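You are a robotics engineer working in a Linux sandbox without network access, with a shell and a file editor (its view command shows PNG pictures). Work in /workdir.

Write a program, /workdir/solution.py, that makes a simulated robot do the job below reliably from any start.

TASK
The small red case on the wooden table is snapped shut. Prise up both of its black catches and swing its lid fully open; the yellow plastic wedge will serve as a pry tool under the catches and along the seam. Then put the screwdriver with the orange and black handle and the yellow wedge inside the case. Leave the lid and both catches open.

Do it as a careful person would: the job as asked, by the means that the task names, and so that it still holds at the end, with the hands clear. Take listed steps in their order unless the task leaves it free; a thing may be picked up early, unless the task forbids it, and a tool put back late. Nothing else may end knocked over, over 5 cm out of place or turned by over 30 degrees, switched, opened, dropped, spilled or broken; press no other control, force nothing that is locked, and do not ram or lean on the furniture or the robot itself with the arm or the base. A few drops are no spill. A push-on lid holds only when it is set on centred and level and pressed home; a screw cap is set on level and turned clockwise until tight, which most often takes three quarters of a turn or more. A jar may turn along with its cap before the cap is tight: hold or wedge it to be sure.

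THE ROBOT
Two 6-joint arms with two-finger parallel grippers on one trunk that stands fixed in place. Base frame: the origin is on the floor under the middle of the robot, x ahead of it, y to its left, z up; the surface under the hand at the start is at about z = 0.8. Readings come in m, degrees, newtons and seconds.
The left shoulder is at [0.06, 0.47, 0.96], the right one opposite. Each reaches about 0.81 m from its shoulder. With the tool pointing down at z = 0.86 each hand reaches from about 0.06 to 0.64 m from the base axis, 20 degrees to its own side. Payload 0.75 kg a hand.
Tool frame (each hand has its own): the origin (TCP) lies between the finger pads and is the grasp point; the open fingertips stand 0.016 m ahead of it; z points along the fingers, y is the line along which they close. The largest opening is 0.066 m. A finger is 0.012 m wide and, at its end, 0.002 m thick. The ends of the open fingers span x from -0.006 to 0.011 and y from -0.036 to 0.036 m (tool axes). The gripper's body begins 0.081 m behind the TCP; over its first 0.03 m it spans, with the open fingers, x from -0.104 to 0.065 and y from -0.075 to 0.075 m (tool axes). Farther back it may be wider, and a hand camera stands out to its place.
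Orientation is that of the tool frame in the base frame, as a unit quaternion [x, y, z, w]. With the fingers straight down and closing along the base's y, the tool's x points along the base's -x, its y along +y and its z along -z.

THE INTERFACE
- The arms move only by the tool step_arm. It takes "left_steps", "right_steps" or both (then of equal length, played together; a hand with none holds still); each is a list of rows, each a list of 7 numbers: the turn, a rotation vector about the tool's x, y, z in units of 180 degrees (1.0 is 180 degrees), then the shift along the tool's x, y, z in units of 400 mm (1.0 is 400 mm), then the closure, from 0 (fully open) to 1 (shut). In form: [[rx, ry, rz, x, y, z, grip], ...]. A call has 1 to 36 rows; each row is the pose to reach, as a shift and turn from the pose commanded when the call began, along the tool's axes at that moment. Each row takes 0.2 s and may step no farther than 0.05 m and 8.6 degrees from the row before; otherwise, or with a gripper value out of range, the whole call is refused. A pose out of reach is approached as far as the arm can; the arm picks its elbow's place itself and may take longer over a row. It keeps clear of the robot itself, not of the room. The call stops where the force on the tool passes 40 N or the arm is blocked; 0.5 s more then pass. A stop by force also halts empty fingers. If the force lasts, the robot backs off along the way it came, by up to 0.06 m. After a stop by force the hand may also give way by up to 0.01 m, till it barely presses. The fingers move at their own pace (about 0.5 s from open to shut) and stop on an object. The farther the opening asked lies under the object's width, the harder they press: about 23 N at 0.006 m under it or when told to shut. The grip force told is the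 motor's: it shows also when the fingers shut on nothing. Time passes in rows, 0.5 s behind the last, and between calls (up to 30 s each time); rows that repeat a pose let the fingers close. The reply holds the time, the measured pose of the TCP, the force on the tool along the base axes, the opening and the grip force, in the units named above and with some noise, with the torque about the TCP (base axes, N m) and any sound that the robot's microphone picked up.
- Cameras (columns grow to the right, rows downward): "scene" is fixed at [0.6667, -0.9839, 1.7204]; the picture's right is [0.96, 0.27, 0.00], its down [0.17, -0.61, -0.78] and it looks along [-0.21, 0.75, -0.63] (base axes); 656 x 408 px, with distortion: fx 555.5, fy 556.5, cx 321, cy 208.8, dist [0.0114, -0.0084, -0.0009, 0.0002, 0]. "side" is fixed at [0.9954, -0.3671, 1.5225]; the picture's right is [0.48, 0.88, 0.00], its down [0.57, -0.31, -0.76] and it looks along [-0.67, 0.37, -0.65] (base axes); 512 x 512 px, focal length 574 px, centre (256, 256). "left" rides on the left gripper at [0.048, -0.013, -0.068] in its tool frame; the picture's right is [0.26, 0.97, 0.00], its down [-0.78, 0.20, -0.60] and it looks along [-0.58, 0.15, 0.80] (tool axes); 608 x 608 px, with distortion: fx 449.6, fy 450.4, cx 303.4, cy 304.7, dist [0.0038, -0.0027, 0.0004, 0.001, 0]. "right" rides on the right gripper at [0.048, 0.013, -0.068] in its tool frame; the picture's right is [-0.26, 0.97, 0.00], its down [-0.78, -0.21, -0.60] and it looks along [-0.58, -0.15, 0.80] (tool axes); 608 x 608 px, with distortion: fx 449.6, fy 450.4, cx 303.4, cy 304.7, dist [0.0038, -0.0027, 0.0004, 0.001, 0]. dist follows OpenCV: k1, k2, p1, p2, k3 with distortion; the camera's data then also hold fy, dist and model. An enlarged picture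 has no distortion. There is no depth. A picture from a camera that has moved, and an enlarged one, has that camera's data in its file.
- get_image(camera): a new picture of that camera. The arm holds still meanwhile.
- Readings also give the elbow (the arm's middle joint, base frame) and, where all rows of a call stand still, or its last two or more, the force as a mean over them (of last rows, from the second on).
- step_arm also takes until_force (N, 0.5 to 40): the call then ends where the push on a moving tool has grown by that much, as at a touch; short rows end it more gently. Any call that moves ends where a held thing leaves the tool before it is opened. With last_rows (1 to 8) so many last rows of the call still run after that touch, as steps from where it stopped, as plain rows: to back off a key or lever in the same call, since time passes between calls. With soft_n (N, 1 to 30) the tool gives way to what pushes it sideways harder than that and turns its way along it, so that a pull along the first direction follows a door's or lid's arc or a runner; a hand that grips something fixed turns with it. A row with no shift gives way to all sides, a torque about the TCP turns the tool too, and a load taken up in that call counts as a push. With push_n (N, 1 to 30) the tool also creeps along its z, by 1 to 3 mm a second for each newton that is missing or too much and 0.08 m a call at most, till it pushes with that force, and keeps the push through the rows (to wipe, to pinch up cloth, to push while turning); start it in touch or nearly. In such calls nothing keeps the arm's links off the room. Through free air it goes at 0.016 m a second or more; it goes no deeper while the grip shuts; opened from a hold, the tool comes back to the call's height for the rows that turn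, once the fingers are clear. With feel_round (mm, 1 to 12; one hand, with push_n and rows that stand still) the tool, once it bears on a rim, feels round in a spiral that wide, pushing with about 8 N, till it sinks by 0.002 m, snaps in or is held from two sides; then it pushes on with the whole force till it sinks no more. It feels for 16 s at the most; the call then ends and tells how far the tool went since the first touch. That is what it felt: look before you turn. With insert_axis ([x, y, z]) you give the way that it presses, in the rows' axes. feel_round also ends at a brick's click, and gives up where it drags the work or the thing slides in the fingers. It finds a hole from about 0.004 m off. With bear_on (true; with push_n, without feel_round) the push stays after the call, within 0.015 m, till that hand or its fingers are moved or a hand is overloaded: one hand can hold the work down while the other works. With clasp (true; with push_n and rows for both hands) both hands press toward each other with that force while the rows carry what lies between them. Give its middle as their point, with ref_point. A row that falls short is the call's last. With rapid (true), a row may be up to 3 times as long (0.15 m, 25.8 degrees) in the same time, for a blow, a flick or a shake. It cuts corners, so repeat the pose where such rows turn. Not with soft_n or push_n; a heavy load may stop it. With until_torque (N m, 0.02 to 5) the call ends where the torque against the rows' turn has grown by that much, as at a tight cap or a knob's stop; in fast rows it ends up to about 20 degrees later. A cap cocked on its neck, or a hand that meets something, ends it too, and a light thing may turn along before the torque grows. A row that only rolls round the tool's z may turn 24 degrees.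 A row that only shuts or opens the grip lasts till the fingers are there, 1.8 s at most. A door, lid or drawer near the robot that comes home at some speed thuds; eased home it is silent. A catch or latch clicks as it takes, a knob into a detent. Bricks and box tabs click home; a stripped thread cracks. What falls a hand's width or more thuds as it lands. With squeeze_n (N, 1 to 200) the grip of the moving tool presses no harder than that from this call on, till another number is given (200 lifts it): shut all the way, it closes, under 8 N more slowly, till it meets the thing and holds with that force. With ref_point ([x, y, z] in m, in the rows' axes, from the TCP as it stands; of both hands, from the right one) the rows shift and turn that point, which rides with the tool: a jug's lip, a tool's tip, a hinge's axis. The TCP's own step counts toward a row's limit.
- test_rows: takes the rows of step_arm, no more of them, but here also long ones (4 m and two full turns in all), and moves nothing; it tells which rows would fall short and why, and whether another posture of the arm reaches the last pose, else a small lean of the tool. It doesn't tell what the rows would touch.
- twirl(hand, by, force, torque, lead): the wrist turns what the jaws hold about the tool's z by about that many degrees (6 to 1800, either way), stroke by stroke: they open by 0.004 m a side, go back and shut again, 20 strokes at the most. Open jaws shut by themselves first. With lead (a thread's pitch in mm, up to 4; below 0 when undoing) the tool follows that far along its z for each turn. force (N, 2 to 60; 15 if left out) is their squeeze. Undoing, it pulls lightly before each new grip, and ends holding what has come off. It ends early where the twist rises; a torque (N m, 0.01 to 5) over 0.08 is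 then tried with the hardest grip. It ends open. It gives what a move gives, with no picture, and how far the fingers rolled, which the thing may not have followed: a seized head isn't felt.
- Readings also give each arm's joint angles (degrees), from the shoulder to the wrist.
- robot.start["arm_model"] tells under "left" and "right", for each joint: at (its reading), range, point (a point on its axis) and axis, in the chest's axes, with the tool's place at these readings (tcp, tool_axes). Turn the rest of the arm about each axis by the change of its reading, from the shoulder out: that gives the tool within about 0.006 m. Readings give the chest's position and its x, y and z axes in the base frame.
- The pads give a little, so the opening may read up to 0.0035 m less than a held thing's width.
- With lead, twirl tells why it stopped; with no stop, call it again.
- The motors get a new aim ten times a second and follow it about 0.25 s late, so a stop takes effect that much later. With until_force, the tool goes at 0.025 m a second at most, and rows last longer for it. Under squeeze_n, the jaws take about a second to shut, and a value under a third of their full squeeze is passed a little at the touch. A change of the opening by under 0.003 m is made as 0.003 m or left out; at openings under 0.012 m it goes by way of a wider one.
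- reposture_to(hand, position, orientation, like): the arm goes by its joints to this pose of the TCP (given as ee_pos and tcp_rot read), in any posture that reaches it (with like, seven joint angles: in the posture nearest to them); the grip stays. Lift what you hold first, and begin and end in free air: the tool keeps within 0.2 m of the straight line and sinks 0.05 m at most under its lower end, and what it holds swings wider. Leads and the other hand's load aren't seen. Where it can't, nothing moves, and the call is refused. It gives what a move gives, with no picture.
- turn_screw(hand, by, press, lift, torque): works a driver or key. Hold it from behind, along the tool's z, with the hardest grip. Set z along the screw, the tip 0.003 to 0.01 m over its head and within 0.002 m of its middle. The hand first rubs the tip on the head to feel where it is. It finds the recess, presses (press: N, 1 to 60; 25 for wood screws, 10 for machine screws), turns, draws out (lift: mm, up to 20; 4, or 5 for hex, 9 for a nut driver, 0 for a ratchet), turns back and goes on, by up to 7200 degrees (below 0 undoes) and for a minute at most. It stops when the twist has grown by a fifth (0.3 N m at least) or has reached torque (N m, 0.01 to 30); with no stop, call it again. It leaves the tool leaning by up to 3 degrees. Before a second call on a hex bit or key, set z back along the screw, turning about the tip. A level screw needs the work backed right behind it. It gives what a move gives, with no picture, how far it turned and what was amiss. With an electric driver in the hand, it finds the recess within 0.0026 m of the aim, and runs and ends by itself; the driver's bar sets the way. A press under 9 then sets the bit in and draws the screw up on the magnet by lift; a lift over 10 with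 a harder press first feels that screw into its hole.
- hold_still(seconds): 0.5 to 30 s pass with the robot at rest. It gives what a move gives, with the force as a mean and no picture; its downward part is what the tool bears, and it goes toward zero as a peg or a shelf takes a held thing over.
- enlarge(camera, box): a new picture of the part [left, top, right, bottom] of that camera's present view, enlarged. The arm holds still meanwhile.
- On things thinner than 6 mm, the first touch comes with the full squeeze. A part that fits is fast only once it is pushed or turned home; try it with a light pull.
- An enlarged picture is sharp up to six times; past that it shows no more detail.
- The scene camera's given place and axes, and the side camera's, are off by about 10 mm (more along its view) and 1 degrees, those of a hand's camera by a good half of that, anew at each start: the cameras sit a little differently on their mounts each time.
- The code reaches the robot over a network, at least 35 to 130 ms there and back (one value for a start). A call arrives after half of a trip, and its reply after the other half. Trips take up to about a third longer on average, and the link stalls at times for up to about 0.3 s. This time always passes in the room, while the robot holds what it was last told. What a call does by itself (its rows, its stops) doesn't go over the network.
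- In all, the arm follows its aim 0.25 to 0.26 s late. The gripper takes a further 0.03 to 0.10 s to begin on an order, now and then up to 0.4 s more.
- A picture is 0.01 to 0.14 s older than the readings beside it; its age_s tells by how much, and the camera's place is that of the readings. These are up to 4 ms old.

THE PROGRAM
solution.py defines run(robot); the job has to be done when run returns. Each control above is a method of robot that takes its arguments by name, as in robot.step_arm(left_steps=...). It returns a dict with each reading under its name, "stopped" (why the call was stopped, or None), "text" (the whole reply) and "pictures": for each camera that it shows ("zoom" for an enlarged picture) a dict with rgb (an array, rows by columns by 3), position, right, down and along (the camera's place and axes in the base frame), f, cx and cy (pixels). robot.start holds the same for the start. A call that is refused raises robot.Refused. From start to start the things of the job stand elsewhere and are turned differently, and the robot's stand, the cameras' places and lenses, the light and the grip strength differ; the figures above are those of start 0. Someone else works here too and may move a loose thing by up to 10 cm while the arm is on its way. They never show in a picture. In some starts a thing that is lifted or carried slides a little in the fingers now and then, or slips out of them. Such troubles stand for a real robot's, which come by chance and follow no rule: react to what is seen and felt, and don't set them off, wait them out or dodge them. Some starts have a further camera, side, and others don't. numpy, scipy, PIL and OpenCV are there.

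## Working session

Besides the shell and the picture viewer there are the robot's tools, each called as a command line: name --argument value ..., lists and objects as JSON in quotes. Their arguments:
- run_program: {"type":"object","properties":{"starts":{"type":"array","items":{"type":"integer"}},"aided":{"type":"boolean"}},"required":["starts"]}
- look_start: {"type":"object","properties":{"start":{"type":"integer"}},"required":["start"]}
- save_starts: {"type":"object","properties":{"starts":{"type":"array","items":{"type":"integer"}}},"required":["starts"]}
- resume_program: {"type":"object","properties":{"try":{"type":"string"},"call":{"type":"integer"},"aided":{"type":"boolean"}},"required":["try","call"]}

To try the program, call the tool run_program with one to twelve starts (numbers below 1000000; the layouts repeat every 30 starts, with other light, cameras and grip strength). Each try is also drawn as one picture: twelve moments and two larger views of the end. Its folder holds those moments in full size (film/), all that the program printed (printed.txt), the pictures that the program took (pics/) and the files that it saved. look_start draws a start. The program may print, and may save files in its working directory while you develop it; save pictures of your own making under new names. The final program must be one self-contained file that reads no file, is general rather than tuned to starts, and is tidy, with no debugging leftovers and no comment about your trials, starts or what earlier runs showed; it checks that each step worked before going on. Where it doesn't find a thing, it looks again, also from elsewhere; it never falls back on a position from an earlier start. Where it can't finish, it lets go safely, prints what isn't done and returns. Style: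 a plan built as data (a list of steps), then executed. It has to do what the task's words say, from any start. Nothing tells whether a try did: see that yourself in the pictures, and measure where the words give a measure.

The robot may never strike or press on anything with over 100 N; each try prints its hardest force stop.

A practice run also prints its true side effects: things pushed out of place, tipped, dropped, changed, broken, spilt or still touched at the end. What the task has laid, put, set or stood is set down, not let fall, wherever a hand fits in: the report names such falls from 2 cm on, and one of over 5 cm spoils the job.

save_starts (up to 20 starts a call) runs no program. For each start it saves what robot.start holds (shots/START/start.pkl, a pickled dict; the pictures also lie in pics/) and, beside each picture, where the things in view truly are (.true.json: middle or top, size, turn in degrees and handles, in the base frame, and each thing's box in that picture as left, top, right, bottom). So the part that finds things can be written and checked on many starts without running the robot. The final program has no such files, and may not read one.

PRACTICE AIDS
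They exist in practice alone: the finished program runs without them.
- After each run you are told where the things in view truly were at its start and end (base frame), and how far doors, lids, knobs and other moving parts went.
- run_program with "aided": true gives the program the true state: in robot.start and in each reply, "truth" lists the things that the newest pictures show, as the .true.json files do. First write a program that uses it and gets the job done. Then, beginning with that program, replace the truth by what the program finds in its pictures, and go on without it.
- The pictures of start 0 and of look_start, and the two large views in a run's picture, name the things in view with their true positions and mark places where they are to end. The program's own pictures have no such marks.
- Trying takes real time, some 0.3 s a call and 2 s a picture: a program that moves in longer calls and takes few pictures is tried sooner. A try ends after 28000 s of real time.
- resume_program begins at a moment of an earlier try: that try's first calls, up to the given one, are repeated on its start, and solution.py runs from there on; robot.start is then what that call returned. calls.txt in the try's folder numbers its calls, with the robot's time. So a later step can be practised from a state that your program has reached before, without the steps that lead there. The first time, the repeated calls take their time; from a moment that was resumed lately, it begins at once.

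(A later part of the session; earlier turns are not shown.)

```bash
cd /workdir; cat src/p5_world.py src/p6_hands.py
```

```text
# ---------------------------------------------------------------- what is known of the scene

class World:
    """Keeps the cameras' and arms' errors and the case's place in one Kalman filter."""

    JOINT_ERRORS = [1.0, 1.0, 1.0, 2.5, 2.5, 2.5]
    HAND_MOUNT_ERRORS = [0.009, 0.009, 0.009, 0.004, 0.004, 0.009]
    FIXED_MOUNT_ERRORS = [0.017, 0.017, 0.017, 0.01, 0.01, 0.025]
    SIGHTING_ERRORS = np.array([0.002, 0.002, 0.002, 0.0005, 0.0005, 0.0007])

    def __init__(self, robot):
        self.robot = robot
        self.arms = {}
        self.arms.update({side: Arm(robot, side, self.arms) for side in ("left", "right")})
        self.fixed = [name for name in robot.start["pictures"] if name not in self.arms]
        self.mounts = {side: inv(arm.pose) @ View(robot.start["pictures"][side]).pose
                       for side, arm in self.arms.items()}
        self.slots, errors = {}, [0.0] * 3
        for name in robot.start["pictures"]:
            self.slots[name] = np.arange(12) + len(errors)
            errors += (self.JOINT_ERRORS + self.HAND_MOUNT_ERRORS if name in self.arms
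                       else [0.0] * 6 + self.FIXED_MOUNT_ERRORS)
        self.state, self.doubt = np.zeros(len(errors)), np.diag(errors) ** 2
        self.angles = {"lid": 0.0, "left": 0.0, "right": 0.0}
        self.held = {}                                      # hand: a thing and its pose in the tool
        self.lying = {}                                     # name: a thing and its pose

    @property
    def case(self):
        return on_table(*self.state[:3])

    def scenery(self, but=None):
        """The case and the things that are known to lie about."""
        angles = {part: angle for part, angle in self.angles.items() if part != but}
        parts = case_parts(self.case, angles, TRAY)
        for name, (thing, pose) in self.lying.items():
            parts += placed(thing.solids, pose) if name != but else []
        return parts

    def ground(self, points):
        """How high over the table a thing would lie at these places."""
        over_case = (np.abs(apply(inv(self.case), points)[..., :2]) < [0.094, 0.125]).all(axis=-1)
        return over_case * (FLOOR if self.angles["lid"] > 45 else LID_TOP)

    def doubt_case(self, distance, angle):
        self.doubt[:3, :3] += np.diag([distance, distance, angle]) ** 2

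    def mount(self, side):
        return self.mounts[side] @ from_vector(self.state[self.slots[side][6:]])

    def camera_pose(self, view, state):
        errors, pose = state[self.slots[view.camera]], view.given
        if view.camera in self.arms:
            chain, mount = self.arms[view.camera].chain, self.mounts[view.camera]
            pose = chain.pose(chain.joints(pose @ inv(mount)) + errors[:6]) @ mount
        return pose @ from_vector(errors[6:])

    def look(self, camera, hide_held=True):
        view = View(self.robot.get_image(camera=camera)["pictures"][camera], camera)
        view.pose = self.camera_pose(view, self.state)
        for side, arm in self.arms.items():
            if side == camera:
                unsure = np.sqrt(np.diag(self.doubt)[self.slots[camera][9:]].mean())
                tool = view.pose @ inv(self.mount(camera))
                view.hide_fingers(tool, arm.opening, int(12 + 6000 * unsure))
                if side in self.held and hide_held:
                    view = view.without(placed(self.held[side][0].solids, tool @ self.held[side][1]), 14)
            else:
                view.hide_balls(arm.balls(arm.pose, arm.opening))
        return view

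    def predict(self, view, state):
        """The case as the camera should see it, and how that changes with the state."""
        def seen(values):
            return inv(self.camera_pose(view, values)) @ on_table(*values[:3])

        here, slope = seen(state), np.zeros((6, len(state)))
        for i in np.r_[:3, self.slots[view.camera]]:
            slope[:, i] = to_vector(seen(state + 1e-4 * np.eye(len(state))[i]) @ inv(here)) / 1e-4
        return here, slope

    def sight_case(self, view, but=None):
        """Fits the case, but for one moving part, to a view and learns from it; returns whether found."""
        angles = {part: angle for part, angle in self.angles.items() if part != but}
        view.pose = self.camera_pose(view, self.state)
        expected, slope = self.predict(view, self.state)
        spread = 2 * np.sqrt(np.diag(slope @ self.doubt @ slope.T)) + 4 * self.SIGHTING_ERRORS

        def build(x):
            return case_parts(view.pose @ from_vector(x) @ expected, angles)

        fit = align([view], build, np.zeros(6), spread)
        if fit.share < 0.75:
            first = np.r_[rough_shift(view, build(np.zeros(6))), 0, 0, 0]
            wide = align([view], build, first, np.maximum(spread, [0.08] * 3 + [0.02] * 3), first=first)
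            fit = wide if wide.share > fit.share + 0.1 and wide.found > fit.found else fit
        if fit.share > 0.5 and fit.found > 40:
            self.learn(view, from_vector(fit.x) @ expected, fit.information)
            view.pose = self.camera_pose(view, self.state)
        return fit.share > 0.5

    def find_case(self, cameras):
        """Searches the cameras' pictures for the case, wherever it may stand."""
        views = [self.look(camera) for camera in cameras]
        score, place = search(views, BASE[:1], lambda _: 0.055, range(-40, 41, 10), cell=0.005, rim=0.03)
        if score > 0.3:
            self.doubt[:3], self.doubt[:, :3] = 0, 0
            self.doubt_case(0.03, 8)
            self.believe(np.r_[place, self.state[3:]], self.doubt)
        if score <= 0.3 or not any([self.sight_case(view) for view in views]):
            raise Trouble("the case is not in sight")

    def check_case(self, *views, but=None):
        """Makes sure that the case is still where it was: in these views, or else the fixed cameras'."""
        before = self.case
        if not any([self.sight_case(view, but) for view in views or map(self.look, self.fixed) if view]):
            if not (views and any([self.sight_case(self.look(camera), but) for camera in self.fixed])):
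                self.find_case(self.fixed)
            raise Trouble("the case was not seen where it had been")
        if gap(before, self.case)[0] > 0.012 or gap(before, self.case)[1] > 4:
            raise Trouble("the case has moved")

    def read_angle(self, views, part):
        """Finds how far the lid or a catch stands open."""
        scores = {}
        for angle in np.linspace(0, WIDE_OPEN[part], 33):
            found, seen = 0, 0
            for view in views:
                outline = Outline(view, case_parts(self.case, {part: angle}, []), self.scenery(part))
                if len(outline.at):
                    _, sure, visible = outline.snap(4)
                    found, seen = found + sure.sum(), seen + visible.sum()
            scores[angle] = found / (seen + 8)
        self.scores = scores
        if max(scores.values()) < 0.35:
            raise Trouble("the case's lid or catch is not to be seen")
        self.angles[part] = max(scores, key=scores.get)

    def learn(self, view, seen, information):
        noise = inv(information + np.eye(6)) + np.diag(self.SIGHTING_ERRORS ** 2)
        if view.camera in self.arms:
            joints = self.slots[view.camera][:6]
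            self.doubt[joints, joints] += 0.03 ** 2
        expected, slope = self.predict(view, self.state)
        surprise = to_vector(seen @ inv(expected))
        if surprise @ np.linalg.solve(slope @ self.doubt @ slope.T + noise, surprise) > 40:
            self.doubt_case(0.03, 10)
        state = self.state
        for _ in range(3):
            expected, slope = self.predict(view, state)
            gain = self.doubt @ slope.T @ inv(slope @ self.doubt @ slope.T + noise)
            state = self.state + gain @ (to_vector(seen @ inv(expected)) + slope @ (state - self.state))
        self.believe(state, self.doubt - gain @ slope @ self.doubt)

    def believe(self, state, doubt):
        self.state, self.doubt = state, doubt.copy()
        for side, arm in self.arms.items():
            arm.offsets = state[self.slots[side][:6]]


# ---------------------------------------------------------------- moving, finding, taking, laying down

# How bent the elbow should stay, as a straight arm is less exact, and how much room a laid thing should have.
ELBOWS = {50: 0.005, 38: 0.003, 27: 0.002}


class Hands:
    def __init__(self, robot):
        self.world = World(robot)
        self.arms, self.held = self.world.arms, self.world.held
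        self.left, self.right = self.arms["left"], self.arms["right"]
        self.grasped = {}                                   # hand: its thing's pose in it when taken
        self.came_from = {}                                 # name: where the thing was first taken

    def balls(self, arm, pose, opening=None):
        balls = arm.balls(pose, opening or arm.opening)
        if arm.side not in self.held:
            return balls
        thing, held = self.held[arm.side]
        return np.r_[balls, moved(thing.balls, pose @ held)]

    def room(self, arm, pose):
        """How far the arm and its load would keep from the scene and the other arm."""
        other, balls = self.left if arm is self.right else self.right, self.balls(arm, pose)
        return min(room_from(balls, self.world.scenery()), room_between(balls, self.balls(other, other.pose)))

    def travel(self, arm, goal):
        """Goes to a pose in free air, by way of higher or nearer places where something is in the way."""
        ends, best = [arm.pose, goal], (-np.inf, None)
        enough = min(0.035, *(self.room(arm, pose) - 0.004 for pose in ends))
        for up, back in sorted(product((0, 0.05, 0.1, 0.16, 0.24), (0, 0.08, 0.16)), key=sum):
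            stops = [shift(*up * Z - back * turn(Z, arm.bearing(pose[:3, 3]))[:3, 0]) @ pose for pose in ends]
            path = arm.joint_path(stops * bool(up or back) + [goal])
            if min(map(arm.chain.margin, path)) > min(-3, arm.chain.margin(arm.q) - 3):
                room = min(self.room(arm, arm.chain.pose(q + arm.offsets)) for q in path)
                best = max(best, (room, path), key=lambda way: way[0])
                if room > enough:
                    break
        if best[0] < min(enough, 0.005):
            raise Trouble(f"the {arm.side} arm finds no free way")
        arm.follow(best[1], free=True)

    def park(self, *arms):
        for arm in arms:
            q = arm.joints(leaning(arm.chain.shoulder + [0.3, 0, 0.13]))
            pose = arm.chain.pose(np.r_[q[:5], np.clip(arm.q[5], -150, 150)] + arm.offsets)
            if gap(arm.pose, pose)[0] > 0.03:
                self.travel(arm, pose)

    def look_at(self, arm, target, yaw, lean, towards, distance, at=(0, -0.15)):
        """A picture with the target at a place in it, from as near that pose as reach and room allow."""
        for pull, twist in product(np.linspace(0, 1.6, 17), (0, 14, -14)):
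            pose = leaning((0, 0, 0), yaw + twist, lean + 15 * pull, towards)
            spot = apply(pose @ self.world.mount(arm.side), distance * unit(np.r_[at, 1]))
            inward = 0.06 * pull * unit((arm.chain.shoulder - target) * [1, 1, 0])
            pose = shift(*(target - spot + inward)) @ pose
            for raised in (shift(z=up) @ pose for up in (0, 0.04, 0.08)):
                if arm.margin(raised) > 3 and self.room(arm, raised) > 0.03:
                    self.travel(arm, raised)
                    return self.world.look(arm.side)
        return None

    def spot(self, thing, views):
        """The best match for a thing in the views, as x, y and yaw, if there is a fair one."""
        world, height = self.world, np.vstack([solid.corners for solid in thing.body])[:, 2].max() / 2
        dark = [part for part in case_parts(world.case, world.angles) if part[0].colour == GREY]
        views = [view.without(dark) for view in views]
        score, place = search(views, thing.body, lambda at: world.ground(at) + height, range(0, 360, 12))
        return place if score > 0.28 else None

    def fit(self, thing, view, place):
        """Fits a lying thing to a view; returns how well that fits, and its pose."""
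        height = self.world.ground(apply(on_table(*place), thing.grip))
        if thing is SCREWDRIVER:
            view.clear[view.glare()] = 0
        fit = align([view], lambda x: placed(thing.solids, shift(z=height) @ on_table(*x)), place,
                    [0.02, 0.02, 15], self.world.scenery(thing.name), (26, 18, 14, 9, 6, 4))
        return fit.share * min(1, fit.found / 40), shift(z=height) @ on_table(*fit.x)

    def guesses(self, thing):
        """Where a thing may be: where it last lay, or what the fixed cameras and then the hand's show."""
        arm, world = self.arms[thing.side], self.world
        if thing.name in world.lying:
            yield place_of(world.lying.pop(thing.name)[1])
        yield self.spot(thing, [world.look(camera) for camera in world.fixed])
        for x, y in ((0.35, 0.22), (0.55, 0.22), (0.3, 0.0), (0.5, 0.0), (0.35, 0.42), (0.55, 0.42)):
            target = np.array([x, y * np.sign(arm.chain.shoulder[1]), TABLE])
            view = self.look_at(arm, target, arm.bearing(target) + 160, 25, arm.bearing(target), 0.36)
            yield view and self.spot(thing, [view])

    def find(self, thing):
        """Finds where a thing lies; a find counts once it has been seen from close by, along its length."""
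        arm, world = self.arms[thing.side], self.world
        middle = np.vstack([solid.corners for solid in thing.body]).mean(axis=0)
        for place in self.guesses(thing):
            for least in (90, -90):
                if place is None:
                    break
                target, yaw = apply(on_table(*place), middle), least + (place[2] - least) % 180
                view = self.look_at(arm, target + world.ground(target) * Z, yaw, 5, arm.bearing(target), 0.26)
                if view is None:
                    continue
                tried, place = [place], self.spot(thing, [view])
                if place is not None:
                    tried += [place, np.r_[apply(on_table(*place), 2 * middle)[:2], place[2] + 180]]
                share, pose = max((self.fit(thing, view, guess) for guess in tried), key=lambda fit: fit[0])
                if share > 0.6:
                    world.lying[thing.name] = thing, pose
                    return pose
        raise Trouble(f"the {thing.name} is not to be found")

    def fits_in(self, thing, pose, elbow):
        """Whether the hand can come down to a pose at a lying thing, with its fingers a little open."""
        arm = self.arms[thing.side]
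        poses = shift(z=0.008) @ pose, shift(z=0.08) @ pose
        if any(q[2] < elbow or arm.chain.margin(q) < 3 for q in map(arm.joints, poses)):
            return False
        scenery = self.world.scenery(thing.name)
        return min(room_from(arm.balls(p, thing.width + 0.014), scenery) for p in poses) > 0.003

    def holds(self, thing, lying, elbow):
        """The tool's poses at a thing, the most upright first, each with the thing's pose in the tool.

        Where the wrist does not turn far enough, the closing fingers are left to turn the thing.
        """
        leans = product((0, 10, -10, 20, -20, 30, -30), np.array([0, 0.5, -0.5, 1, -1]) * thing.roll,
                        *(((0,), (0, 11, -11)) if thing is WEDGE else ((0, 180), (0,))))
        for pitch, roll, flip, twist in sorted(leans, key=lambda v: np.abs(v) @ [1, 20 / thing.roll, 0, 0.5]):
            hold = shift(*thing.grip) @ turn(X, roll) @ turn(Y, pitch) @ leaning((0, 0, 0), flip)
            hold = hold @ shift(z=thing.depth - FINGERTIP)
            hold = hold @ shift(z=min(0, fingertips(hold, thing.width + 0.012)[:, 2].min() - 0.0005))
            taking = turn(Z, twist, thing.grip) @ hold
            if self.fits_in(thing, lying @ taking, elbow):
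                yield taking, inv(hold)

    def layings(self, thing, held, spots, elbow):
        """Poses of the tool in the case's frame that lay a held thing on one of the spots."""
        leans = product(*(((0,), (0, 15, -15, 30, -30)) if thing is SCREWDRIVER
                          else ((0, 8, -8, 16, -16), (0, 10, -10, 20, -20))))
        shoulder = apply(inv(self.world.case), self.arms[thing.side].chain.shoulder)
        options = [(norm(lean) / 8000 - min(room, 0.012) + norm(spot[:3, 3] - shoulder) / 80, spot, lean)
                   for lean, (room, spot) in product(leans, spots) if room > ELBOWS[elbow]]
        for _, spot, (pitch, roll) in sorted(options, key=lambda option: option[0]):
            lying = spot @ turn(X, roll, thing.grip) @ turn(Y, pitch, thing.grip)
            points = [apply(lying, solid.corners) for solid in thing.solids]
            lowest = np.vstack(points + [fingertips(lying @ inv(held), thing.width)])[:, 2].min()
            pose = shift(z=spot[2, 3] - lowest) @ lying @ inv(held)
            if self.fits_in(thing, self.world.case @ pose, elbow):
                yield pose

    def choose_hold(self, thing, lying, spots):
        for elbow in ELBOWS:
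            for hold, held in self.holds(thing, lying, elbow):
                if spots is None or next(self.layings(thing, held, spots, elbow), None) is not None:
                    return hold, held
        if spots is None:
            raise Trouble(f"the {thing.name} cannot be taken where it lies")
        return None, None

    def take(self, thing, spots=None):
        """Finds a thing and takes it up; given spots, only if it can then be laid on one of them."""
        arm, world = self.arms[thing.side], self.world
        arm.closure = 1 - (thing.width + 0.016) / WIDEST
        lying = self.find(thing)
        hold, held = self.choose_hold(thing, lying, spots)
        if hold is None:
            return False
        self.travel(arm, shift(z=0.09) @ lying @ hold)
        for height in (0.045, 0.016):
            arm.settle(shift(z=height) @ lying @ hold)
            share, seen = self.fit(thing, world.look(arm.side), place_of(lying))
            if share < 0.4 or gap(seen, lying)[0] > 0.012:
                raise Trouble(f"the {thing.name} is not where it was")
            lying = seen if height > 0.03 else lying
        arm.line(lying @ hold, step=0.005)
        arm.open_to(0)
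        del world.lying[thing.name]
        self.came_from.setdefault(thing.name, lying)
        self.grasped[arm.side] = held
        self.held[arm.side] = thing, held
        arm.line(shift(z=0.03) @ lying @ hold, step=0.008)
        self.check_hold(thing)
        arm.line(shift(z=0.09) @ lying @ hold)
        return True

    def check_hold(self, thing):
        """Sees how a thing sits in the fingers; returns how far its ends are from where they were."""
        arm, world = self.arms[thing.side], self.world
        view = world.look(arm.side, hide_held=False)
        if not thing.width - 0.008 < arm.opening < thing.width + 0.005:
            raise Trouble(f"the {thing.name} is not in the fingers")
        tool, before = view.pose @ inv(world.mount(arm.side)), self.held[arm.side][1]
        if thing is WEDGE:
            view.colour[view.glare() & view.cover([apply(tool @ before, WEDGE_BUTT)], 20)] = YELLOW
        else:
            view.clear[view.glare()] = 0

        def slid(x):
            return self.grasped[arm.side] @ shift(*x[:3]) @ turn(Y, x[3], thing.grip) @ turn(Z, x[4], thing.grip)

        fit = align([view], lambda x: placed(thing.body, tool @ slid(x)), np.zeros(5),
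                    [0.008, 0.001, 0.0015, 12, 1], world.scenery(), (40, 30, 24, 16, 9, 6, 4))
        if fit.share < 0.4:
            raise Trouble(f"the {thing.name} sits badly in the fingers")
        self.held[arm.side] = thing, slid(fit.x)
        ends = thing.balls[[0, -1], :3]
        return norm(apply(slid(fit.x), ends) - apply(before, ends), axis=1).max()

    def free_spots(self, thing, views, corners, height):
        """Pairs of room and pose, in the case's frame, for a thing on bare ground between two corners."""
        cell, bare, covered = 0.003, False, False
        xs, ys = (np.arange(low, high, cell) for low, high in zip(*corners))
        grid = np.stack(np.meshgrid(xs, ys, [height]), axis=-1)[:, :, 0]
        for view in views:
            pixels = view.pixels(apply(self.world.case, grid))
            colour, clear = View.sample(view.colour, pixels)[..., :2], View.sample(view.clear, pixels) > 0.99
            usual = np.median(np.r_[colour[clear & (norm(colour, axis=2) > 0.05)], [WOOD[:2]]], axis=0)
            same = norm(colour - usual, axis=2) < 0.45 * norm(usual)
            bare, covered = bare | (clear & same), covered | (clear & ~same)
        room = cv2.distanceTransform(np.pad(bare & ~covered, 1).astype(np.uint8), cv2.DIST_L2, 5) * cell
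        fingers = [(thing.grip[0], way * (thing.width / 2 + 0.005), 0, 0.006) for way in (1, -1)]
        quarters = [part.reshape(-1, 3) for half in np.array_split(grid, 2) for part in np.array_split(half, 2, 1)]
        spots = []
        for places, yaw in product(quarters, range(0, 360, 10)):
            lying = turn(Z, yaw) @ shift(x=-thing.grip[0])
            balls = moved(np.r_[thing.balls, fingers], lying)
            cells = (places[:, None, :2] + balls[:, :2] - corners[0]) / cell + 1
            spare = (View.sample(room, cells) - balls[:, 3]).min(axis=1)
            if spare.max() > 0:
                spots.append((spare.max(), shift(*places[spare.argmax()]) @ lying))
        return spots

    def choose_laying(self, thing, spots):
        held = self.held[thing.side][1]
        return next((pose for elbow in ELBOWS for pose in self.layings(thing, held, spots, elbow)), None)

    def lay(self, thing, spots):
        """Lays the held thing on the best of the spots that the hand gets to."""
        arm, world = self.arms[thing.side], self.world
        for _ in range(3):
            pose = self.choose_laying(thing, spots)
            if pose is None:
                raise Trouble(f"there is no place for the {thing.name}")
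            self.travel(arm, shift(z=0.07) @ world.case @ pose)
            world.check_case()
            if self.check_hold(thing) < 0.006:
                break
        arm.settle(shift(z=0.015) @ world.case @ pose)
        arm.line(shift(z=-0.002) @ world.case @ pose, step=0.005)
        world.lying[thing.name] = thing, arm.pose @ self.held.pop(arm.side)[1]
        arm.open_to(thing.width + 0.012)
        arm.line(shift(z=0.025) @ arm.pose, step=0.008)
        arm.line(shift(z=0.06) @ arm.pose, free=True)

    def put_back(self, thing):
        spot = inv(self.world.case) @ self.came_from[thing.name]
        self.lay(thing, [(0.01, spot @ turn(Z, yaw, thing.grip)) for yaw in (0, 15, -15)])
```

```bash
cd /workdir; cat src/p7_job.py; cat dev/harness.py; cat dev/ed.py dev/vw.py dev/mont.py
```

```text
# ---------------------------------------------------------------- the job

# Views for calibration: the tool's yaw, lean and its heading (both from the arm's bearing), distance.
CALIBRATION_VIEWS = [(-140, 45, 15, 0.28), (-70, 15, -35, 0.25), (0, -10, 0, 0.30),
                     (65, 25, 45, 0.30), (115, 35, -25, 0.24), (150, 55, 0, 0.30)]
INSIDE = np.array([[-0.088, -0.119], [0.09, 0.12]])         # corners in the case's frame
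BESIDE = np.array([[-0.18, 0.15], [0.14, 0.3]])
SWEPT = [block((-160, -94), (-100, 100), (0, 75), GREY), block((-190, -94), (-40, 20), (0, 75), GREY)]


class Job(Hands):
    def survey(self):
        self.world.find_case(self.world.slots)

    def calibrate(self, side):
        """Learns an arm's errors from views of the case; they count if the case stood still meanwhile."""
        arm, world, found = self.arms[side], self.world, 0
        self.park(self.left if side == "right" else self.right)
        before = world.state, world.doubt.copy()
        for yaw, lean, towards, distance in CALIBRATION_VIEWS:
            target = apply(world.case, [0, 0, 0.05])
            bearing = arm.bearing(target)
            view = self.look_at(arm, target, bearing + yaw, lean, bearing + towards, distance)
            found += view is not None and world.sight_case(view)
        self.park(arm)
        after = world.state, world.doubt
        world.believe(*before)
        world.check_case()
        if found < 4:
            raise Trouble("too few views showed the case")
        world.believe(*after)

    def move_screwdriver(self):
        """Lays the screwdriver on the bare table beside the case, where it is easy to take again."""
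        if "left" not in self.held:
            views = [self.look_at(self.left, apply(self.world.case, [x, 0.2, 0]), 180, 25, 0, 0.34, (0, -0.3))
                     for x in (-0.08, 0.04)]
            self.spots = self.free_spots(SCREWDRIVER, [view for view in views if view], BESIDE, 0)
            if not self.take(SCREWDRIVER, self.spots):
                raise Trouble("there is no room for the screwdriver beside the case")
        self.lay(SCREWDRIVER, self.spots)
        self.came_from[SCREWDRIVER.name] = self.world.lying[SCREWDRIVER.name][1]

    def clear_way(self):
        """Moves the screwdriver if it lies where the catches or the wedge will go."""
        def in_the_way():
            balls = moved(SCREWDRIVER.balls, shift(z=0.02) @ self.find(SCREWDRIVER))
            return room_from(balls, placed(SWEPT, self.world.case)) < 0.002

        if "left" in self.held or in_the_way():
            self.move_screwdriver()
            if in_the_way():
                raise Trouble("the screwdriver is in the way of the catches")
        self.park(self.left)

    def have_wedge(self):
        if "right" not in self.held:
            self.take(WEDGE)

    def tip_in_case(self):
        return (inv(self.world.case) @ self.right.pose @ self.held["right"][1])[:3, 3]

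    # ------------------------------------------------------------ catches

    def prying(self, side, way, angle, back=0.0, up=0.0):
        """The right tool's pose with a corner of the wedge's tip under the hook of a catch at an angle."""
        tilt, roll, yaw = way
        tilt, roll = max(tilt, 15 + 0.375 * angle), roll * (1 - angle / 160)
        place = apply(opened(side, angle), [-0.088 - 0.006 * min(1, angle / 20), 0, 0.068 - angle * 5e-5])
        corner = shift(*place + [back, -0.011 * cos(roll), up]) @ turn(Z, yaw) @ turn(X, roll)
        wedge = corner @ turn(Z, 180) @ turn(Y, tilt) @ shift(y=-0.011)
        return self.world.case @ wedge @ inv(self.held["right"][1])

    def choose_pry(self, side):
        """The wedge's tilt, roll and yaw, as square to the catch as can be, and the left hand's pose."""
        arm = self.right
        ways = sorted(product((25, 30, 35), range(0, 50, 5), (0, 10, 20)),
                      key=lambda way: 2 * way[0] + way[1] + way[2])
        for elbow, way in product((55, 45, 35, 26), ways):
            poses = [self.prying(side, way, angle) for angle in (0, 20, 50, 80)]
            poses += [self.prying(side, way, 0, 0.012), self.prying(side, way, 0, 0.03, 0.025)]
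            if arm.joints(poses[-2])[2] > elbow and arm.margin(*poses[:-1]) > 2:
                hold = self.choose_press(side, np.vstack([self.balls(arm, pose) for pose in poses]))
                if hold is not None:
                    return way, hold
        raise Trouble(f"the {side} catch is out of reach")

    def choose_press(self, side, avoid):
        """A pose of the left hand with both fingertips on the lid, as near the catch's line as can be."""
        arm, scenery = self.left, self.world.scenery()
        options = product(np.linspace(-0.045, 0.075, 7), np.linspace(-0.1, 0.1, 11), (15, 28, 40),
                          range(-140, -20, 20), (0, 180))
        options = sorted(options, key=lambda o: abs(o[1] - CATCH_Y[side]) - 0.2 * o[0] + o[2] / 4000)
        for x, y, lean, towards, flip in options:
            tips = np.array([x, y]) + np.outer([1, -1], [sin(towards), -cos(towards)]) * 0.034
            if (np.abs(tips) > [0.082, 0.114]).any():
                continue
            pose = leaning((x, y, LID_TOP + 0.003 * sin(lean)), towards + flip, lean, towards)
            pose = self.world.case @ pose @ shift(z=-FINGERTIP)
            q = arm.joints(pose)
            if q[2] > 42 and arm.chain.margin(q) > 2:
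                balls = arm.balls(pose, WIDEST)
                if room_between(balls, avoid) > 0.015 and room_from(balls[6:], scenery) > 0.006:
                    return pose
        return None

    def brace(self, hold, pull):
        """Presses the case down, and sideways against the wedge's pull, where the arm is softest."""
        sideways = turn(Z, self.left.bearing(hold[:3, 3]))[:3, 1]
        self.left.press(hold, pull * sideways - 21 * Z, FINGERTIP * Z)

    def snap_catch(self, side, way, hold):
        """Pushes the tip under the hook, harder and harder until the catch gives."""
        arm, tip = self.right, self.held["right"][1][:3, 3]
        along = -apply(turn(Z, self.world.state[2]) @ turn(Y, 5 - way[0]), X)
        arm.line(self.prying(side, way, 0, 0.01, 0.002), self.prying(side, way, 0, 0, 0.002),
                 step=0.004, push=(2 * along, tip))
        start, first = arm.pose, self.tip_in_case()
        for force in range(6, 33, 3):
            if force > 12:
                self.brace(hold, force / 2 - 2)
            arm.press(start, force * along, tip, sliding=True)
            slid = gap(self.left.pose, hold)[0]
            if slid > 0.012:
                raise Trouble("the case slides")
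            if first[0] - self.tip_in_case()[0] > 0.008 + 1.5 * slid:
                return
        raise Trouble(f"the {side} catch does not give")

    def look_at_catch(self, side):
        world = self.world
        self.park(self.right)
        view = self.look_at(self.left, apply(world.case, [-0.125, CATCH_Y[side], 0.04]), -90, 15, -70, 0.26)
        world.check_case(view, but=side)
        world.read_angle([view], side)
        return world.angles[side]

    def open_catch(self, side):
        arm, world = self.right, self.world
        self.have_wedge()
        angle = self.look_at_catch(side)
        if angle > 68:
            return
        self.check_hold(WEDGE)
        self.park(self.left)
        way, hold = self.choose_pry(side)
        ready = self.prying(side, way, 0, 0.03, 0.025)
        self.travel(arm, ready)
        self.left.closure = 0
        self.travel(self.left, shift(0, 0.02, 0.05) @ hold)
        world.check_case(world.look("right"))
        self.left.settle(shift(z=0.015) @ hold)
        self.left.line(shift(z=-0.002) @ hold, step=0.005)
        hold, way_out = self.left.pose, [ready]
        try:
            self.brace(hold, 4)
            world.check_case(world.look("right"))
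            self.check_hold(WEDGE)
            arm.settle(self.prying(side, way, 0, 0.018, 0.007))
            way_out = [self.prying(side, way, 0, 0.018, 0.007), ready]
            if angle < 10:
                self.snap_catch(side, way, hold)
            arc = [self.prying(side, way, a) for a in np.arange(max(angle - 10, 20), 89, 4)]
            arm.line(*arc, step=0.01, rest=5)
            way_out = [self.prying(side, way, 75, 0.008, 0.012), self.prying(side, way, 70, 0.01, 0.06)]
        finally:
            arm.line(*way_out, free=True)
            self.left.press(hold, -0.1 * Z, FINGERTIP * Z)
            self.left.line(shift(z=0.03) @ hold, shift(0, 0.03, 0.06) @ hold, free=True)
        if self.look_at_catch(side) <= 68:
            raise Trouble(f"the {side} catch is not open")

    # ------------------------------------------------------------ lid

    def lifting(self, way, angle, back=0.0, up=0.0):
        """The right tool's pose with a corner of the wedge's tip under the lip of the lid at an angle.

        As the lid comes upright, the wedge's underside takes over and pushes the lid's rim.
        """
        pitch, yaw = min(15 + 1.5 * angle, way[0]), way[1] * min(1, angle / 80)
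        slant = angle + np.degrees(np.arctan2(sin(pitch), cos(pitch) * cos(yaw)))
        aside = 0.0108 * np.tan(np.radians(np.clip(slant - 90, 0, 65)))
        place = apply(opened("lid", angle), [-0.092 - aside - back, -0.025, 0.052 + up])
        wedge = shift(*place) @ turn(Z, yaw) @ turn(Y, -pitch) @ shift(y=0.011)
        return self.world.case @ wedge @ inv(self.held["right"][1])

    def choose_lift(self):
        """The wedge's last pitch and yaw: as square to the lid as the arm's reach allows."""
        for elbow, way in product(ELBOWS, sorted(product((55, 62, 70), (10, 20, 30, 40)), key=sum)):
            poses = [self.lifting(way, angle) for angle in (0, 30, 60, 85, 106)]
            if min(self.right.joints(pose)[2] for pose in poses) > elbow and self.right.margin(*poses) > 2:
                return way
        raise Trouble("the lid is out of reach")

    def look_at_lid(self):
        views = [self.world.look(camera) for camera in self.world.fixed]
        self.world.read_angle(views, "lid")
        return self.world.angles["lid"]

    def open_lid(self):
        arm, world = self.right, self.world
        self.have_wedge()
        self.park(self.left, arm)
        angle = self.look_at_lid()
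        if angle > 98:
            return
        angle *= angle > 5
        world.check_case(self.look_at(arm, apply(world.case, [-0.09, 0, 0.05]), 0, -5, 0, 0.28, (0.1, -0.45)))
        way = self.choose_lift()
        self.travel(arm, shift(z=0.05) @ self.lifting(way, angle, 0.03, -0.008))
        self.check_hold(WEDGE)
        world.check_case()
        arm.line(self.lifting(way, angle, 0.03, -0.008), free=True)
        arm.settle(self.lifting(way, angle, 0.016, -0.008))
        arm.line(self.lifting(way, angle, 0, -0.008), step=0.004)
        arm.line(*[self.lifting(way, a) for a in np.linspace(angle, 106, 36)], step=0.012)
        world.angles["lid"] = WIDE_OPEN["lid"]
        arm.line(shift(-0.08, -0.03, 0.01) @ arm.pose, free=True)
        self.park(arm)
        if self.look_at_lid() <= 98:
            raise Trouble("the lid is not open")

    # ------------------------------------------------------------ putting away

    def look_inside(self):
        self.park(self.right)
        target = apply(self.world.case, [0, 0, FLOOR])
        views = [self.look_at(self.left, target, yaw, lean, towards, 0.28)
                 for yaw, lean, towards in ((180, 35, 0), (150, 40, -30))]
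        self.world.check_case(*views)
        return [view for view in views if view]

    def is_inside(self, thing):
        balls = moved(thing.balls, inv(self.world.case) @ self.find(thing))
        return (balls[:, :2] > INSIDE[0]).all() and (balls[:, :2] < INSIDE[1]).all()

    def put_inside(self, thing):
        arm = self.arms[thing.side]
        if "left" not in self.held:
            self.spots = self.free_spots(thing, self.look_inside(), INSIDE, FLOOR)
        spots = self.spots
        self.park(self.left if arm is self.right else self.right)
        if arm.side in self.held:
            self.check_hold(thing)
        elif not self.take(thing, spots) and thing is SCREWDRIVER:
            self.move_screwdriver()
            self.spots = spots
            self.take(thing, spots)
        if arm.side not in self.held:
            raise Trouble(f"the {thing.name} cannot be brought into the case")
        self.lay(thing, spots)
        if not self.is_inside(thing):
            raise Trouble(f"the {thing.name} is not inside")
        self.park(arm)

    # ------------------------------------------------------------ trouble

    def back_off(self):
        """Lets go of what is not properly held, and lifts both hands clear."""
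        for side, arm in self.arms.items():
            if side in self.held and arm.opening < self.held[side][0].width - 0.008:
                del self.held[side]
            if side not in self.held:
                arm.open_to(min(WIDEST, max(0.04, arm.opening + 0.008)))
            if self.room(arm, arm.pose) < 0.03:
                arm.line(shift(z=0.06) @ arm.pose @ shift(z=-0.02), free=True)
        self.park(*self.arms.values())

    def let_go(self):
        """Lays down whatever is held, and leaves both hands clear."""
        with suppress(Trouble):
            self.back_off()
        for side, (thing, _) in list(self.held.items()):
            with suppress(Trouble):
                self.put_back(thing)
                self.park(self.arms[side])

    def attempt(self, name, step, *arguments):
        """Does a step, if need be again, and at last with a fresh grasp; returns whether it worked."""
        for recovery in (None, self.back_off, self.back_off, self.let_go, self.back_off):
            try:
                if recovery:
                    recovery()
                step(self, *arguments)
                return True
            except Trouble as trouble:
                print(f"Could not {name}: {trouble}")
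        return False


PLAN = [("find the case", Job.survey),
        ("calibrate the left arm", Job.calibrate, "left"),
        ("calibrate the right arm", Job.calibrate, "right"),
        ("clear the way of the catches", Job.clear_way),
        ("take the wedge", Job.have_wedge),
        ("prise up the right catch", Job.open_catch, "right"),
        ("prise up the left catch", Job.open_catch, "left"),
        ("swing the lid open", Job.open_lid),
        ("put the screwdriver inside", Job.put_inside, SCREWDRIVER),
        ("put the wedge inside", Job.put_inside, WEDGE)]


def run(robot):
    job = Job(robot)
    for done, step in enumerate(PLAN):
        if not job.attempt(*step):
            job.let_go()
            print("Not done:", ", ".join(name for name, *_ in PLAN[done:]))
            return
    print("The case is open, with the screwdriver and the wedge inside.")
"""dev only: builds src/*.py, logs calls and fits, saves the job's state before each step for resuming."""
import sys,glob,pickle,os,time,importlib,traceback,json,copy
import numpy as np, cv2
sys.path.insert(0,'/workdir/dev')
np.set_printoptions(precision=3,suppress=True,linewidth=190)
def build():
    open('built.py','w').write(''.join(open(f).read() for f in sorted(glob.glob('/workdir/src/p*.py'))))
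    sys.path.insert(0,os.getcwd()); sys.modules.pop('built',None); importlib.invalidate_caches(); return importlib.import_module('built')
class Proxy:
    def __init__(s,robot,n=0): s.robot=robot; s.start=robot.start; s.Refused=robot.Refused; s.n=n; s.truth={}; s.last=robot.start; s.note(robot.start); s.pics=[]
    def note(s,r):
        t=r.get('truth') or []
        for x in (t if isinstance(t,list) else t['things']): s.truth[x['name']]=x
    def __getattr__(s,k):
        if k.startswith('__'): raise AttributeError(k)
        def call(**a):
            r=getattr(s.robot,k)(**a); s.n+=1; s.note(r)
            if k!='get_image': open('texts.txt','a').write(f'--- {s.n} {k} '+str({x:(np.round(v[-1],4).tolist(),len(v)) if x.endswith('steps') else v for x,v in a.items()})+'\n'+'\n'.join(l for l in r['text'].split('\n') if not l.startswith(('truth','chest')))[:1800]+'\n')
            if 'time' in r and 'left_ee_pos' in r: s.last=r
            return r
        return call
def state(P):
    t=P.truth
    if not t: return ''
    g=lambda n:t.get(n,{}).get('now')
    c=t.get('bit case',{})
    return f"L{g('bit case left catch')} R{g('bit case right catch')} lid{g('bit case lid')} case{c.get('centre',[0]*3)[:2]} {c.get('yaw')}".replace('-0.0 ','0 ')
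def drawfit(B,view,parts,among=()):
    im=view.rgb[:,:,::-1].copy(); m=(view.clear==0).astype(np.uint8); cv2.drawContours(im,cv2.findContours(m,cv2.RETR_LIST,cv2.CHAIN_APPROX_NONE)[0],-1,(255,80,0),1)
    o=B.Outline(view,parts,among)
    if len(o.at):
        f,sure,seen=o.snap(4); d=np.abs(((f-o.at)*o.out).sum(1))
        for u,w,r,s in zip(o.at,sure,d,seen):
            cv2.circle(im,tuple(int(v*16) for v in np.clip(u,-999,2000)),22,(0,255,0) if w>.3 and r<2 else (255,0,255) if s else (255,200,0),-1,cv2.LINE_AA,4)
    return im
def patch(B,P):
    os.makedirs('fits',exist_ok=True); os.makedirs('views',exist_ok=True); cnt=[0]
    oa=B.align
    def align(views,build,guess,spread,*a,**k):
        f=oa(views,build,guess,spread,*a,**k); cnt[0]+=1; who=sys._getframe(1).f_code.co_name
        if not getattr(B,'QUIET',0):
            print(f'    fit#{cnt[0]} {who} {views[0].camera}@{P.n} found {f.found} share {f.share:.2f} x',f.x)
            cv2.imwrite(f'fits/{cnt[0]:03d}.jpg',drawfit(B,views[0],build(f.x),*a[:1]))
        return f
    B.align=align
    osr=B.search
    def search(views,solids,*a,**k):
        r=osr(views,solids,*a,**k); print('    search',[v.camera for v in views],len(solids),round(r[0],2),r[1]); return r
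    B.search=search
    ol=B.World.learn
    def learn(self,view,seen,info):
        e,sl=self.predict(view,self.state); su=B.to_vector(seen@B.inv(e)); n=B.inv(info+np.eye(6))+np.diag(self.SIGHTING_ERRORS**2); a=np.array([-.05,0,.065])
        chi=su@np.linalg.solve(sl@self.doubt@sl.T+n,su); ol(self,view,seen,info)
        print('    learn innov',((B.apply(seen,a)-B.apply(e,a))*1000).round(1),np.degrees(su[:3]).round(1),'chi',round(chi),'case',self.state[:3].round(4))
    B.World.learn=learn
    ora=B.World.read_angle
    def read_angle(self,views,part):
        r=ora(self,views,part); print('    angle',part,self.angles[part],state(P),'|',' '.join(f'{v*100:.0f}' for v in self.scores.values())); cnt[0]+=1
        cv2.imwrite(f'fits/{cnt[0]:03d}.jpg',drawfit(B,views[0],B.case_parts(self.case,self.angles))); return r
    B.World.read_angle=read_angle
    olook=B.World.look
    def look(self,camera,*a,**k):
        v=olook(self,camera,*a,**k); w=copy.copy(v); w.colour=w.light=None; w.clear=v.clear.astype(np.uint8); w.rgb=cv2.imencode('.png',v.rgb)[1]
        pickle.dump(dict(view=vars(w),truth=P.truth,state=self.state,angles=dict(self.angles),held={k:T for k,(t,T) in self.held.items()},tools={h:a.pose for h,a in self.arms.items()},opening={h:a.opening for h,a in self.arms.items()},mount={h:self.mount(h) for h in self.arms}),open(f'views/{P.n:03d}_{camera}.pkl','wb'))
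        return v
    B.World.look=look
    of=B.Arm.follow
    def follow(self,path,*a,**k):
        r=of(self,path,*a,**k); T=self.chain.pose(path[-1]+self.offsets); M=self.pose
        extra={x:v for x,v in P.last.items() if (x in('stopped','heard') or 'reach' in x or 'slip' in x) and v}
        print(f'  [{P.n}] t{P.last["time"]:.0f} {self.side[0]} n{len(path)} to',T[:3,3],'err',((M[:3,3]-T[:3,3])*1000).round(1),'dq',(self.q-path[-1]).round(1),'F',self.force.round(),f'op{self.opening*1000:.1f}',state(P),extra or '')
        if getattr(B,'LAGS',0): print('       q',self.q.round(),'effort',self.effort.round(1),'aim-likely',(self.chain.joints(self.aim)-self.likely_aim()).round(1),'fr',self.friction[:,:3].round(1).ravel())
        return r
    B.Arm.follow=follow
    op=B.Arm.press
    def press(self,pose,force,*a,**k):
        r=op(self,pose,force,*a,**k); M=self.pose
        extra={x:v for x,v in P.last.items() if (x in('stopped','heard') or 'reach' in x or 'slip' in x) and v}
        print(f'  [{P.n}] t{P.last["time"]:.0f} {self.side[0]} press',np.round(force,1),'off',((M[:3,3]-pose[:3,3])*1000).round(1),'FL',np.round(P.last['left_wrist_force']),'FR',np.round(P.last['right_wrist_force']),f'op{self.opening*1000:.1f}',state(P),extra or '')
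        return r
    B.Arm.press=press
def save(job,P,name):
    j=copy.deepcopy(job,{id(P):None}); pickle.dump((j,P.n),open(f'state_{name}.pkl','wb'))
def run(robot,resume=None,plan=None,flags={},tries=3,last=99):
    out=open('out.txt','w',buffering=1); keep=sys.stdout; sys.stdout=out; t0=time.time()
    try:
        B=build(); vars(B).update(flags); P=Proxy(robot); patch(B,P); first=0
        if resume:
            job,P.n=pickle.load(open(f'/workdir/runs/{resume[0]}/state_{resume[1]}.pkl','rb')); first=resume[2] if len(resume)>2 else resume[1] if isinstance(resume[1],int) else 0
            w=job.world; w.robot=P
            for a in job.arms.values(): a.robot=P; a.both=job.arms
            if not hasattr(w,'lying'): w.lying={}; w.held['right']=(B.WEDGE,w.held['right'][1]); job.grasped={'right':B.inv(B.leaning((-.048,0,.0165)))}
            for d in (w.held,w.lying):
                for k,(t,T) in d.items(): d[k]=(B.WEDGE if t.name=='wedge' else B.SCREWDRIVER,T)
        else: job=B.Job(P)
        def say(*a):
            e=sys.exc_info()[1]; where=[f'{f.name}:{f.lineno}' for f in traceback.extract_tb(e.__traceback__) if 'built' in f.filename] if e else ''
            print(f'!! call {P.n}:',*a,where); print(f'!! {P.n}:',*[str(x)[:90] for x in a],file=keep)
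        B.print=say
        B.PROXY=P; B.SAVE=lambda name:(save(job,P,name),print(f'== saved {name} at call {P.n}'))
        steps=list(enumerate(B.PLAN))[first:last]
        if plan is not None: steps=[(first+i,s) for i,s in enumerate(plan)]
        for i,step in steps:
            save(job,P,i); print(f'== step {i} {step[0] if not callable(step) else step.__name__} at call {P.n}, t {P.last["time"]:.0f} real {time.time()-t0:.0f}s')
            if callable(step): step(job,B,P); continue
            if not job.attempt(*step): print('GAVE UP at',step[0],file=keep); print('GAVE UP'); job.let_go(); break
        save(job,P,i+1); print(f'== end {i+1} at call {P.n}, real {time.time()-t0:.0f}s')
    except Exception: traceback.print_exc(file=out); print(traceback.format_exc()[-300:],file=keep)
    finally: sys.stdout=keep
def sub(f,a,b):
    import glob
    f=glob.glob(f'/workdir/src/{f}*.py')[0]
    s=open(f).read(); assert s.count(a)==1,(f,a,s.count(a)); open(f,'w').write(s.replace(a,b))
import sys,pickle,cv2,numpy as np,glob
# usage: vw.py run cols size call... : montage of saved views
run,cols,size=sys.argv[1],int(sys.argv[2]),int(sys.argv[3]); R=[]
for c in sys.argv[4:]:
    for f in sorted(glob.glob(f'/workdir/runs/{run}*/views/{int(c):03d}_*.pkl')):
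        im=cv2.imdecode(pickle.load(open(f,'rb'))['view']['rgb'],1)[:,:,::-1]; h,w=im.shape[:2]; s=size/max(h,w)
        im=cv2.resize(im,(int(w*s),int(h*s)),interpolation=cv2.INTER_AREA if s<1 else cv2.INTER_CUBIC); cv2.putText(im,f.split('/')[-1][:-4],(4,14),0,.5,(0,255,0),1)
        R.append(cv2.copyMakeBorder(im,0,size-im.shape[0],0,size-im.shape[1],0))
while len(R)%cols: R.append(R[0]*0)
cv2.imwrite('/workdir/dev/a.png',np.vstack([np.hstack(R[i:i+cols]) for i in range(0,len(R),cols)]))
import sys, cv2, numpy as np
# usage: mont.py out cols size files...
out,cols,size=sys.argv[1],int(sys.argv[2]),int(sys.argv[3])
ims=[]
for f in sys.argv[4:]:
    im=cv2.imread(f); h,w=im.shape[:2]; s=size/max(h,w); im=cv2.resize(im,(int(w*s),int(h*s)),interpolation=cv2.INTER_AREA if s<1 else cv2.INTER_CUBIC)
    cv2.putText(im,f.split('/')[-1][:-4],(4,14),0,0.5,(0,255,0),1)
    ims.append(im)
H=max(i.shape[0] for i in ims); W=max(i.shape[1] for i in ims)
ims=[cv2.copyMakeBorder(i,0,H-i.shape[0],0,W-i.shape[1],0) for i in ims]
while len(ims)%cols: ims.append(np.zeros_like(ims[0]))
cv2.imwrite(out,np.vstack([np.hstack(ims[i:i+cols]) for i in range(0,len(ims),cols)]))
```

```bash
cd /workdir; cp -r src dev/src_023; for s in 30 32 34 43 46 49; do echo "#### $s"; grep -E "^(==|!!|GAVE)" runs/023_start$s/out.txt | cut -c1-220; done; ls runs/023_start34
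```

```text
#### 30
== step 0 find the case at call 0, t 0 real 1s
== step 1 calibrate the left arm at call 4, t 0 real 6s
== step 2 calibrate the right arm at call 20, t 37 real 77s
== step 3 clear the way of the catches at call 37, t 80 real 153s
== step 4 take the wedge at call 43, t 96 real 180s
== step 5 prise up the right catch at call 58, t 120 real 230s
== step 6 prise up the left catch at call 86, t 180 real 363s
== step 7 swing the lid open at call 110, t 233 real 481s
== step 8 put the screwdriver inside at call 128, t 269 real 560s
== step 9 put the wedge inside at call 183, t 378 real 775s
== end 10 at call 203, real 846s
#### 32
== step 0 find the case at call 0, t 0 real 1s
== step 1 calibrate the left arm at call 4, t 0 real 6s
== step 2 calibrate the right arm at call 20, t 38 real 78s
== step 3 clear the way of the catches at call 35, t 66 real 130s
== step 4 take the wedge at call 41, t 82 real 156s
== step 5 prise up the right catch at call 57, t 108 real 201s
== step 6 prise up the left catch at call 86, t 187 real 374s
!! call 108: Could not prise up the left catch: stopped in row 13 (right hand): the held thing left the tool; the commanded pose is now the measured one ['attempt:1375', 'open_catch:1261', 'look_at_catch:1223', 'park:880
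== step 7 swing the lid open at call 129, t 275 real 554s
== step 8 put the screwdriver inside at call 147, t 312 real 629s
== step 9 put the wedge inside at call 175, t 366 real 728s
== end 10 at call 196, real 827s
#### 34
== step 0 find the case at call 0, t 0 real 1s
== step 1 calibrate the left arm at call 4, t 0 real 7s
== step 2 calibrate the right arm at call 20, t 38 real 78s
== step 3 clear the way of the catches at call 37, t 81 real 152s
== step 4 take the wedge at call 42, t 91 real 168s
== step 5 prise up the right catch at call 57, t 120 real 220s
== step 6 prise up the left catch at call 88, t 207 real 409s
== step 7 swing the lid open at call 114, t 267 real 543s
== step 8 put the screwdriver inside at call 132, t 304 real 623s
!! call 143: Could not put the screwdriver inside: the screwdriver is not where it was ['attempt:1375', 'put_inside:1336', 'take:1005']
!! call 158: Could not put the screwdriver inside: the screwdriver is not where it was ['attempt:1375', 'put_inside:1336', 'take:1005']
!! call 175: Could not put the screwdriver inside: the screwdriver is not where it was ['attempt:1375', 'put_inside:1336', 'take:1005']
!! call 202: Could not put the screwdriver inside: the screwdriver is not where it was ['attempt:1375', 'put_inside:1336', 'take:1005']
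!! call 220: Could not put the screwdriver inside: the screwdriver is not where it was ['attempt:1375', 'put_inside:1336', 'take:1005']
GAVE UP
== end 9 at call 224, real 1041s
#### 43
== step 0 find the case at call 0, t 0 real 0s
== step 1 calibrate the left arm at call 4, t 0 real 5s
== step 2 calibrate the right arm at call 20, t 38 real 71s
== step 3 clear the way of the catches at call 37, t 81 real 143s
== step 4 take the wedge at call 43, t 95 real 169s
== step 5 prise up the right catch at call 58, t 120 real 218s
== step 6 prise up the left catch at call 89, t 186 real 363s
== step 7 swing the lid open at call 120, t 254 real 528s
== step 8 put the screwdriver inside at call 138, t 292 real 608s
== step 9 put the wedge inside at call 166, t 348 real 712s
== end 10 at call 186, real 796s
#### 46
== step 0 find the case at call 0, t 0 real 0s
== step 1 calibrate the left arm at call 4, t 0 real 6s
== step 2 calibrate the right arm at call 20, t 37 real 68s
== step 3 clear the way of the catches at call 36, t 77 real 134s
== step 4 take the wedge at call 42, t 94 real 161s
== step 5 prise up the right catch at call 57, t 124 real 217s
== step 6 prise up the left catch at call 90, t 206 real 397s
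!! call 117: Could not prise up the left catch: stopped in row 17 (right hand): the held thing left the tool; the commanded pose is now the measured one ['attempt:1375', 'open_catch:1261', 'look_at_catch:1223', 'park:880
== step 7 swing the lid open at call 138, t 304 real 602s
== step 8 put the screwdriver inside at call 156, t 339 real 671s
!! call 189: Could not put the screwdriver inside: the screwdriver cannot be brought into the case ['attempt:1375', 'put_inside:1341']
== step 9 put the wedge inside at call 219, t 460 real 928s
== end 10 at call 240, real 1028s
#### 49
== step 0 find the case at call 0, t 0 real 0s
== step 1 calibrate the left arm at call 4, t 0 real 6s
== step 2 calibrate the right arm at call 20, t 38 real 77s
== step 3 clear the way of the catches at call 36, t 72 real 139s
== step 4 take the wedge at call 42, t 88 real 164s
== step 5 prise up the right catch at call 57, t 117 real 216s
== step 6 prise up the left catch at call 87, t 189 real 376s
== step 7 swing the lid open at call 114, t 249 real 516s
!! call 124: Could not swing the lid open: stopped in row 5 (right hand): the held thing left the tool; the commanded pose is now the measured one ['attempt:1375', 'open_lid:1304', 'line:294', 'follow:278', 'command:259'
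== step 8 put the screwdriver inside at call 161, t 342 real 684s
== step 9 put the wedge inside at call 189, t 395 real 781s
== end 10 at call 209, real 870s
__pycache__
built.py
calls.txt
film
film.png
fits
out.txt
pics
printed.txt
solution.py
state_0.pkl
state_1.pkl
state_2.pkl
state_3.pkl
state_4.pkl
state_5.pkl
state_6.pkl
state_7.pkl
state_8.pkl
state_9.pkl
texts.txt
views
```

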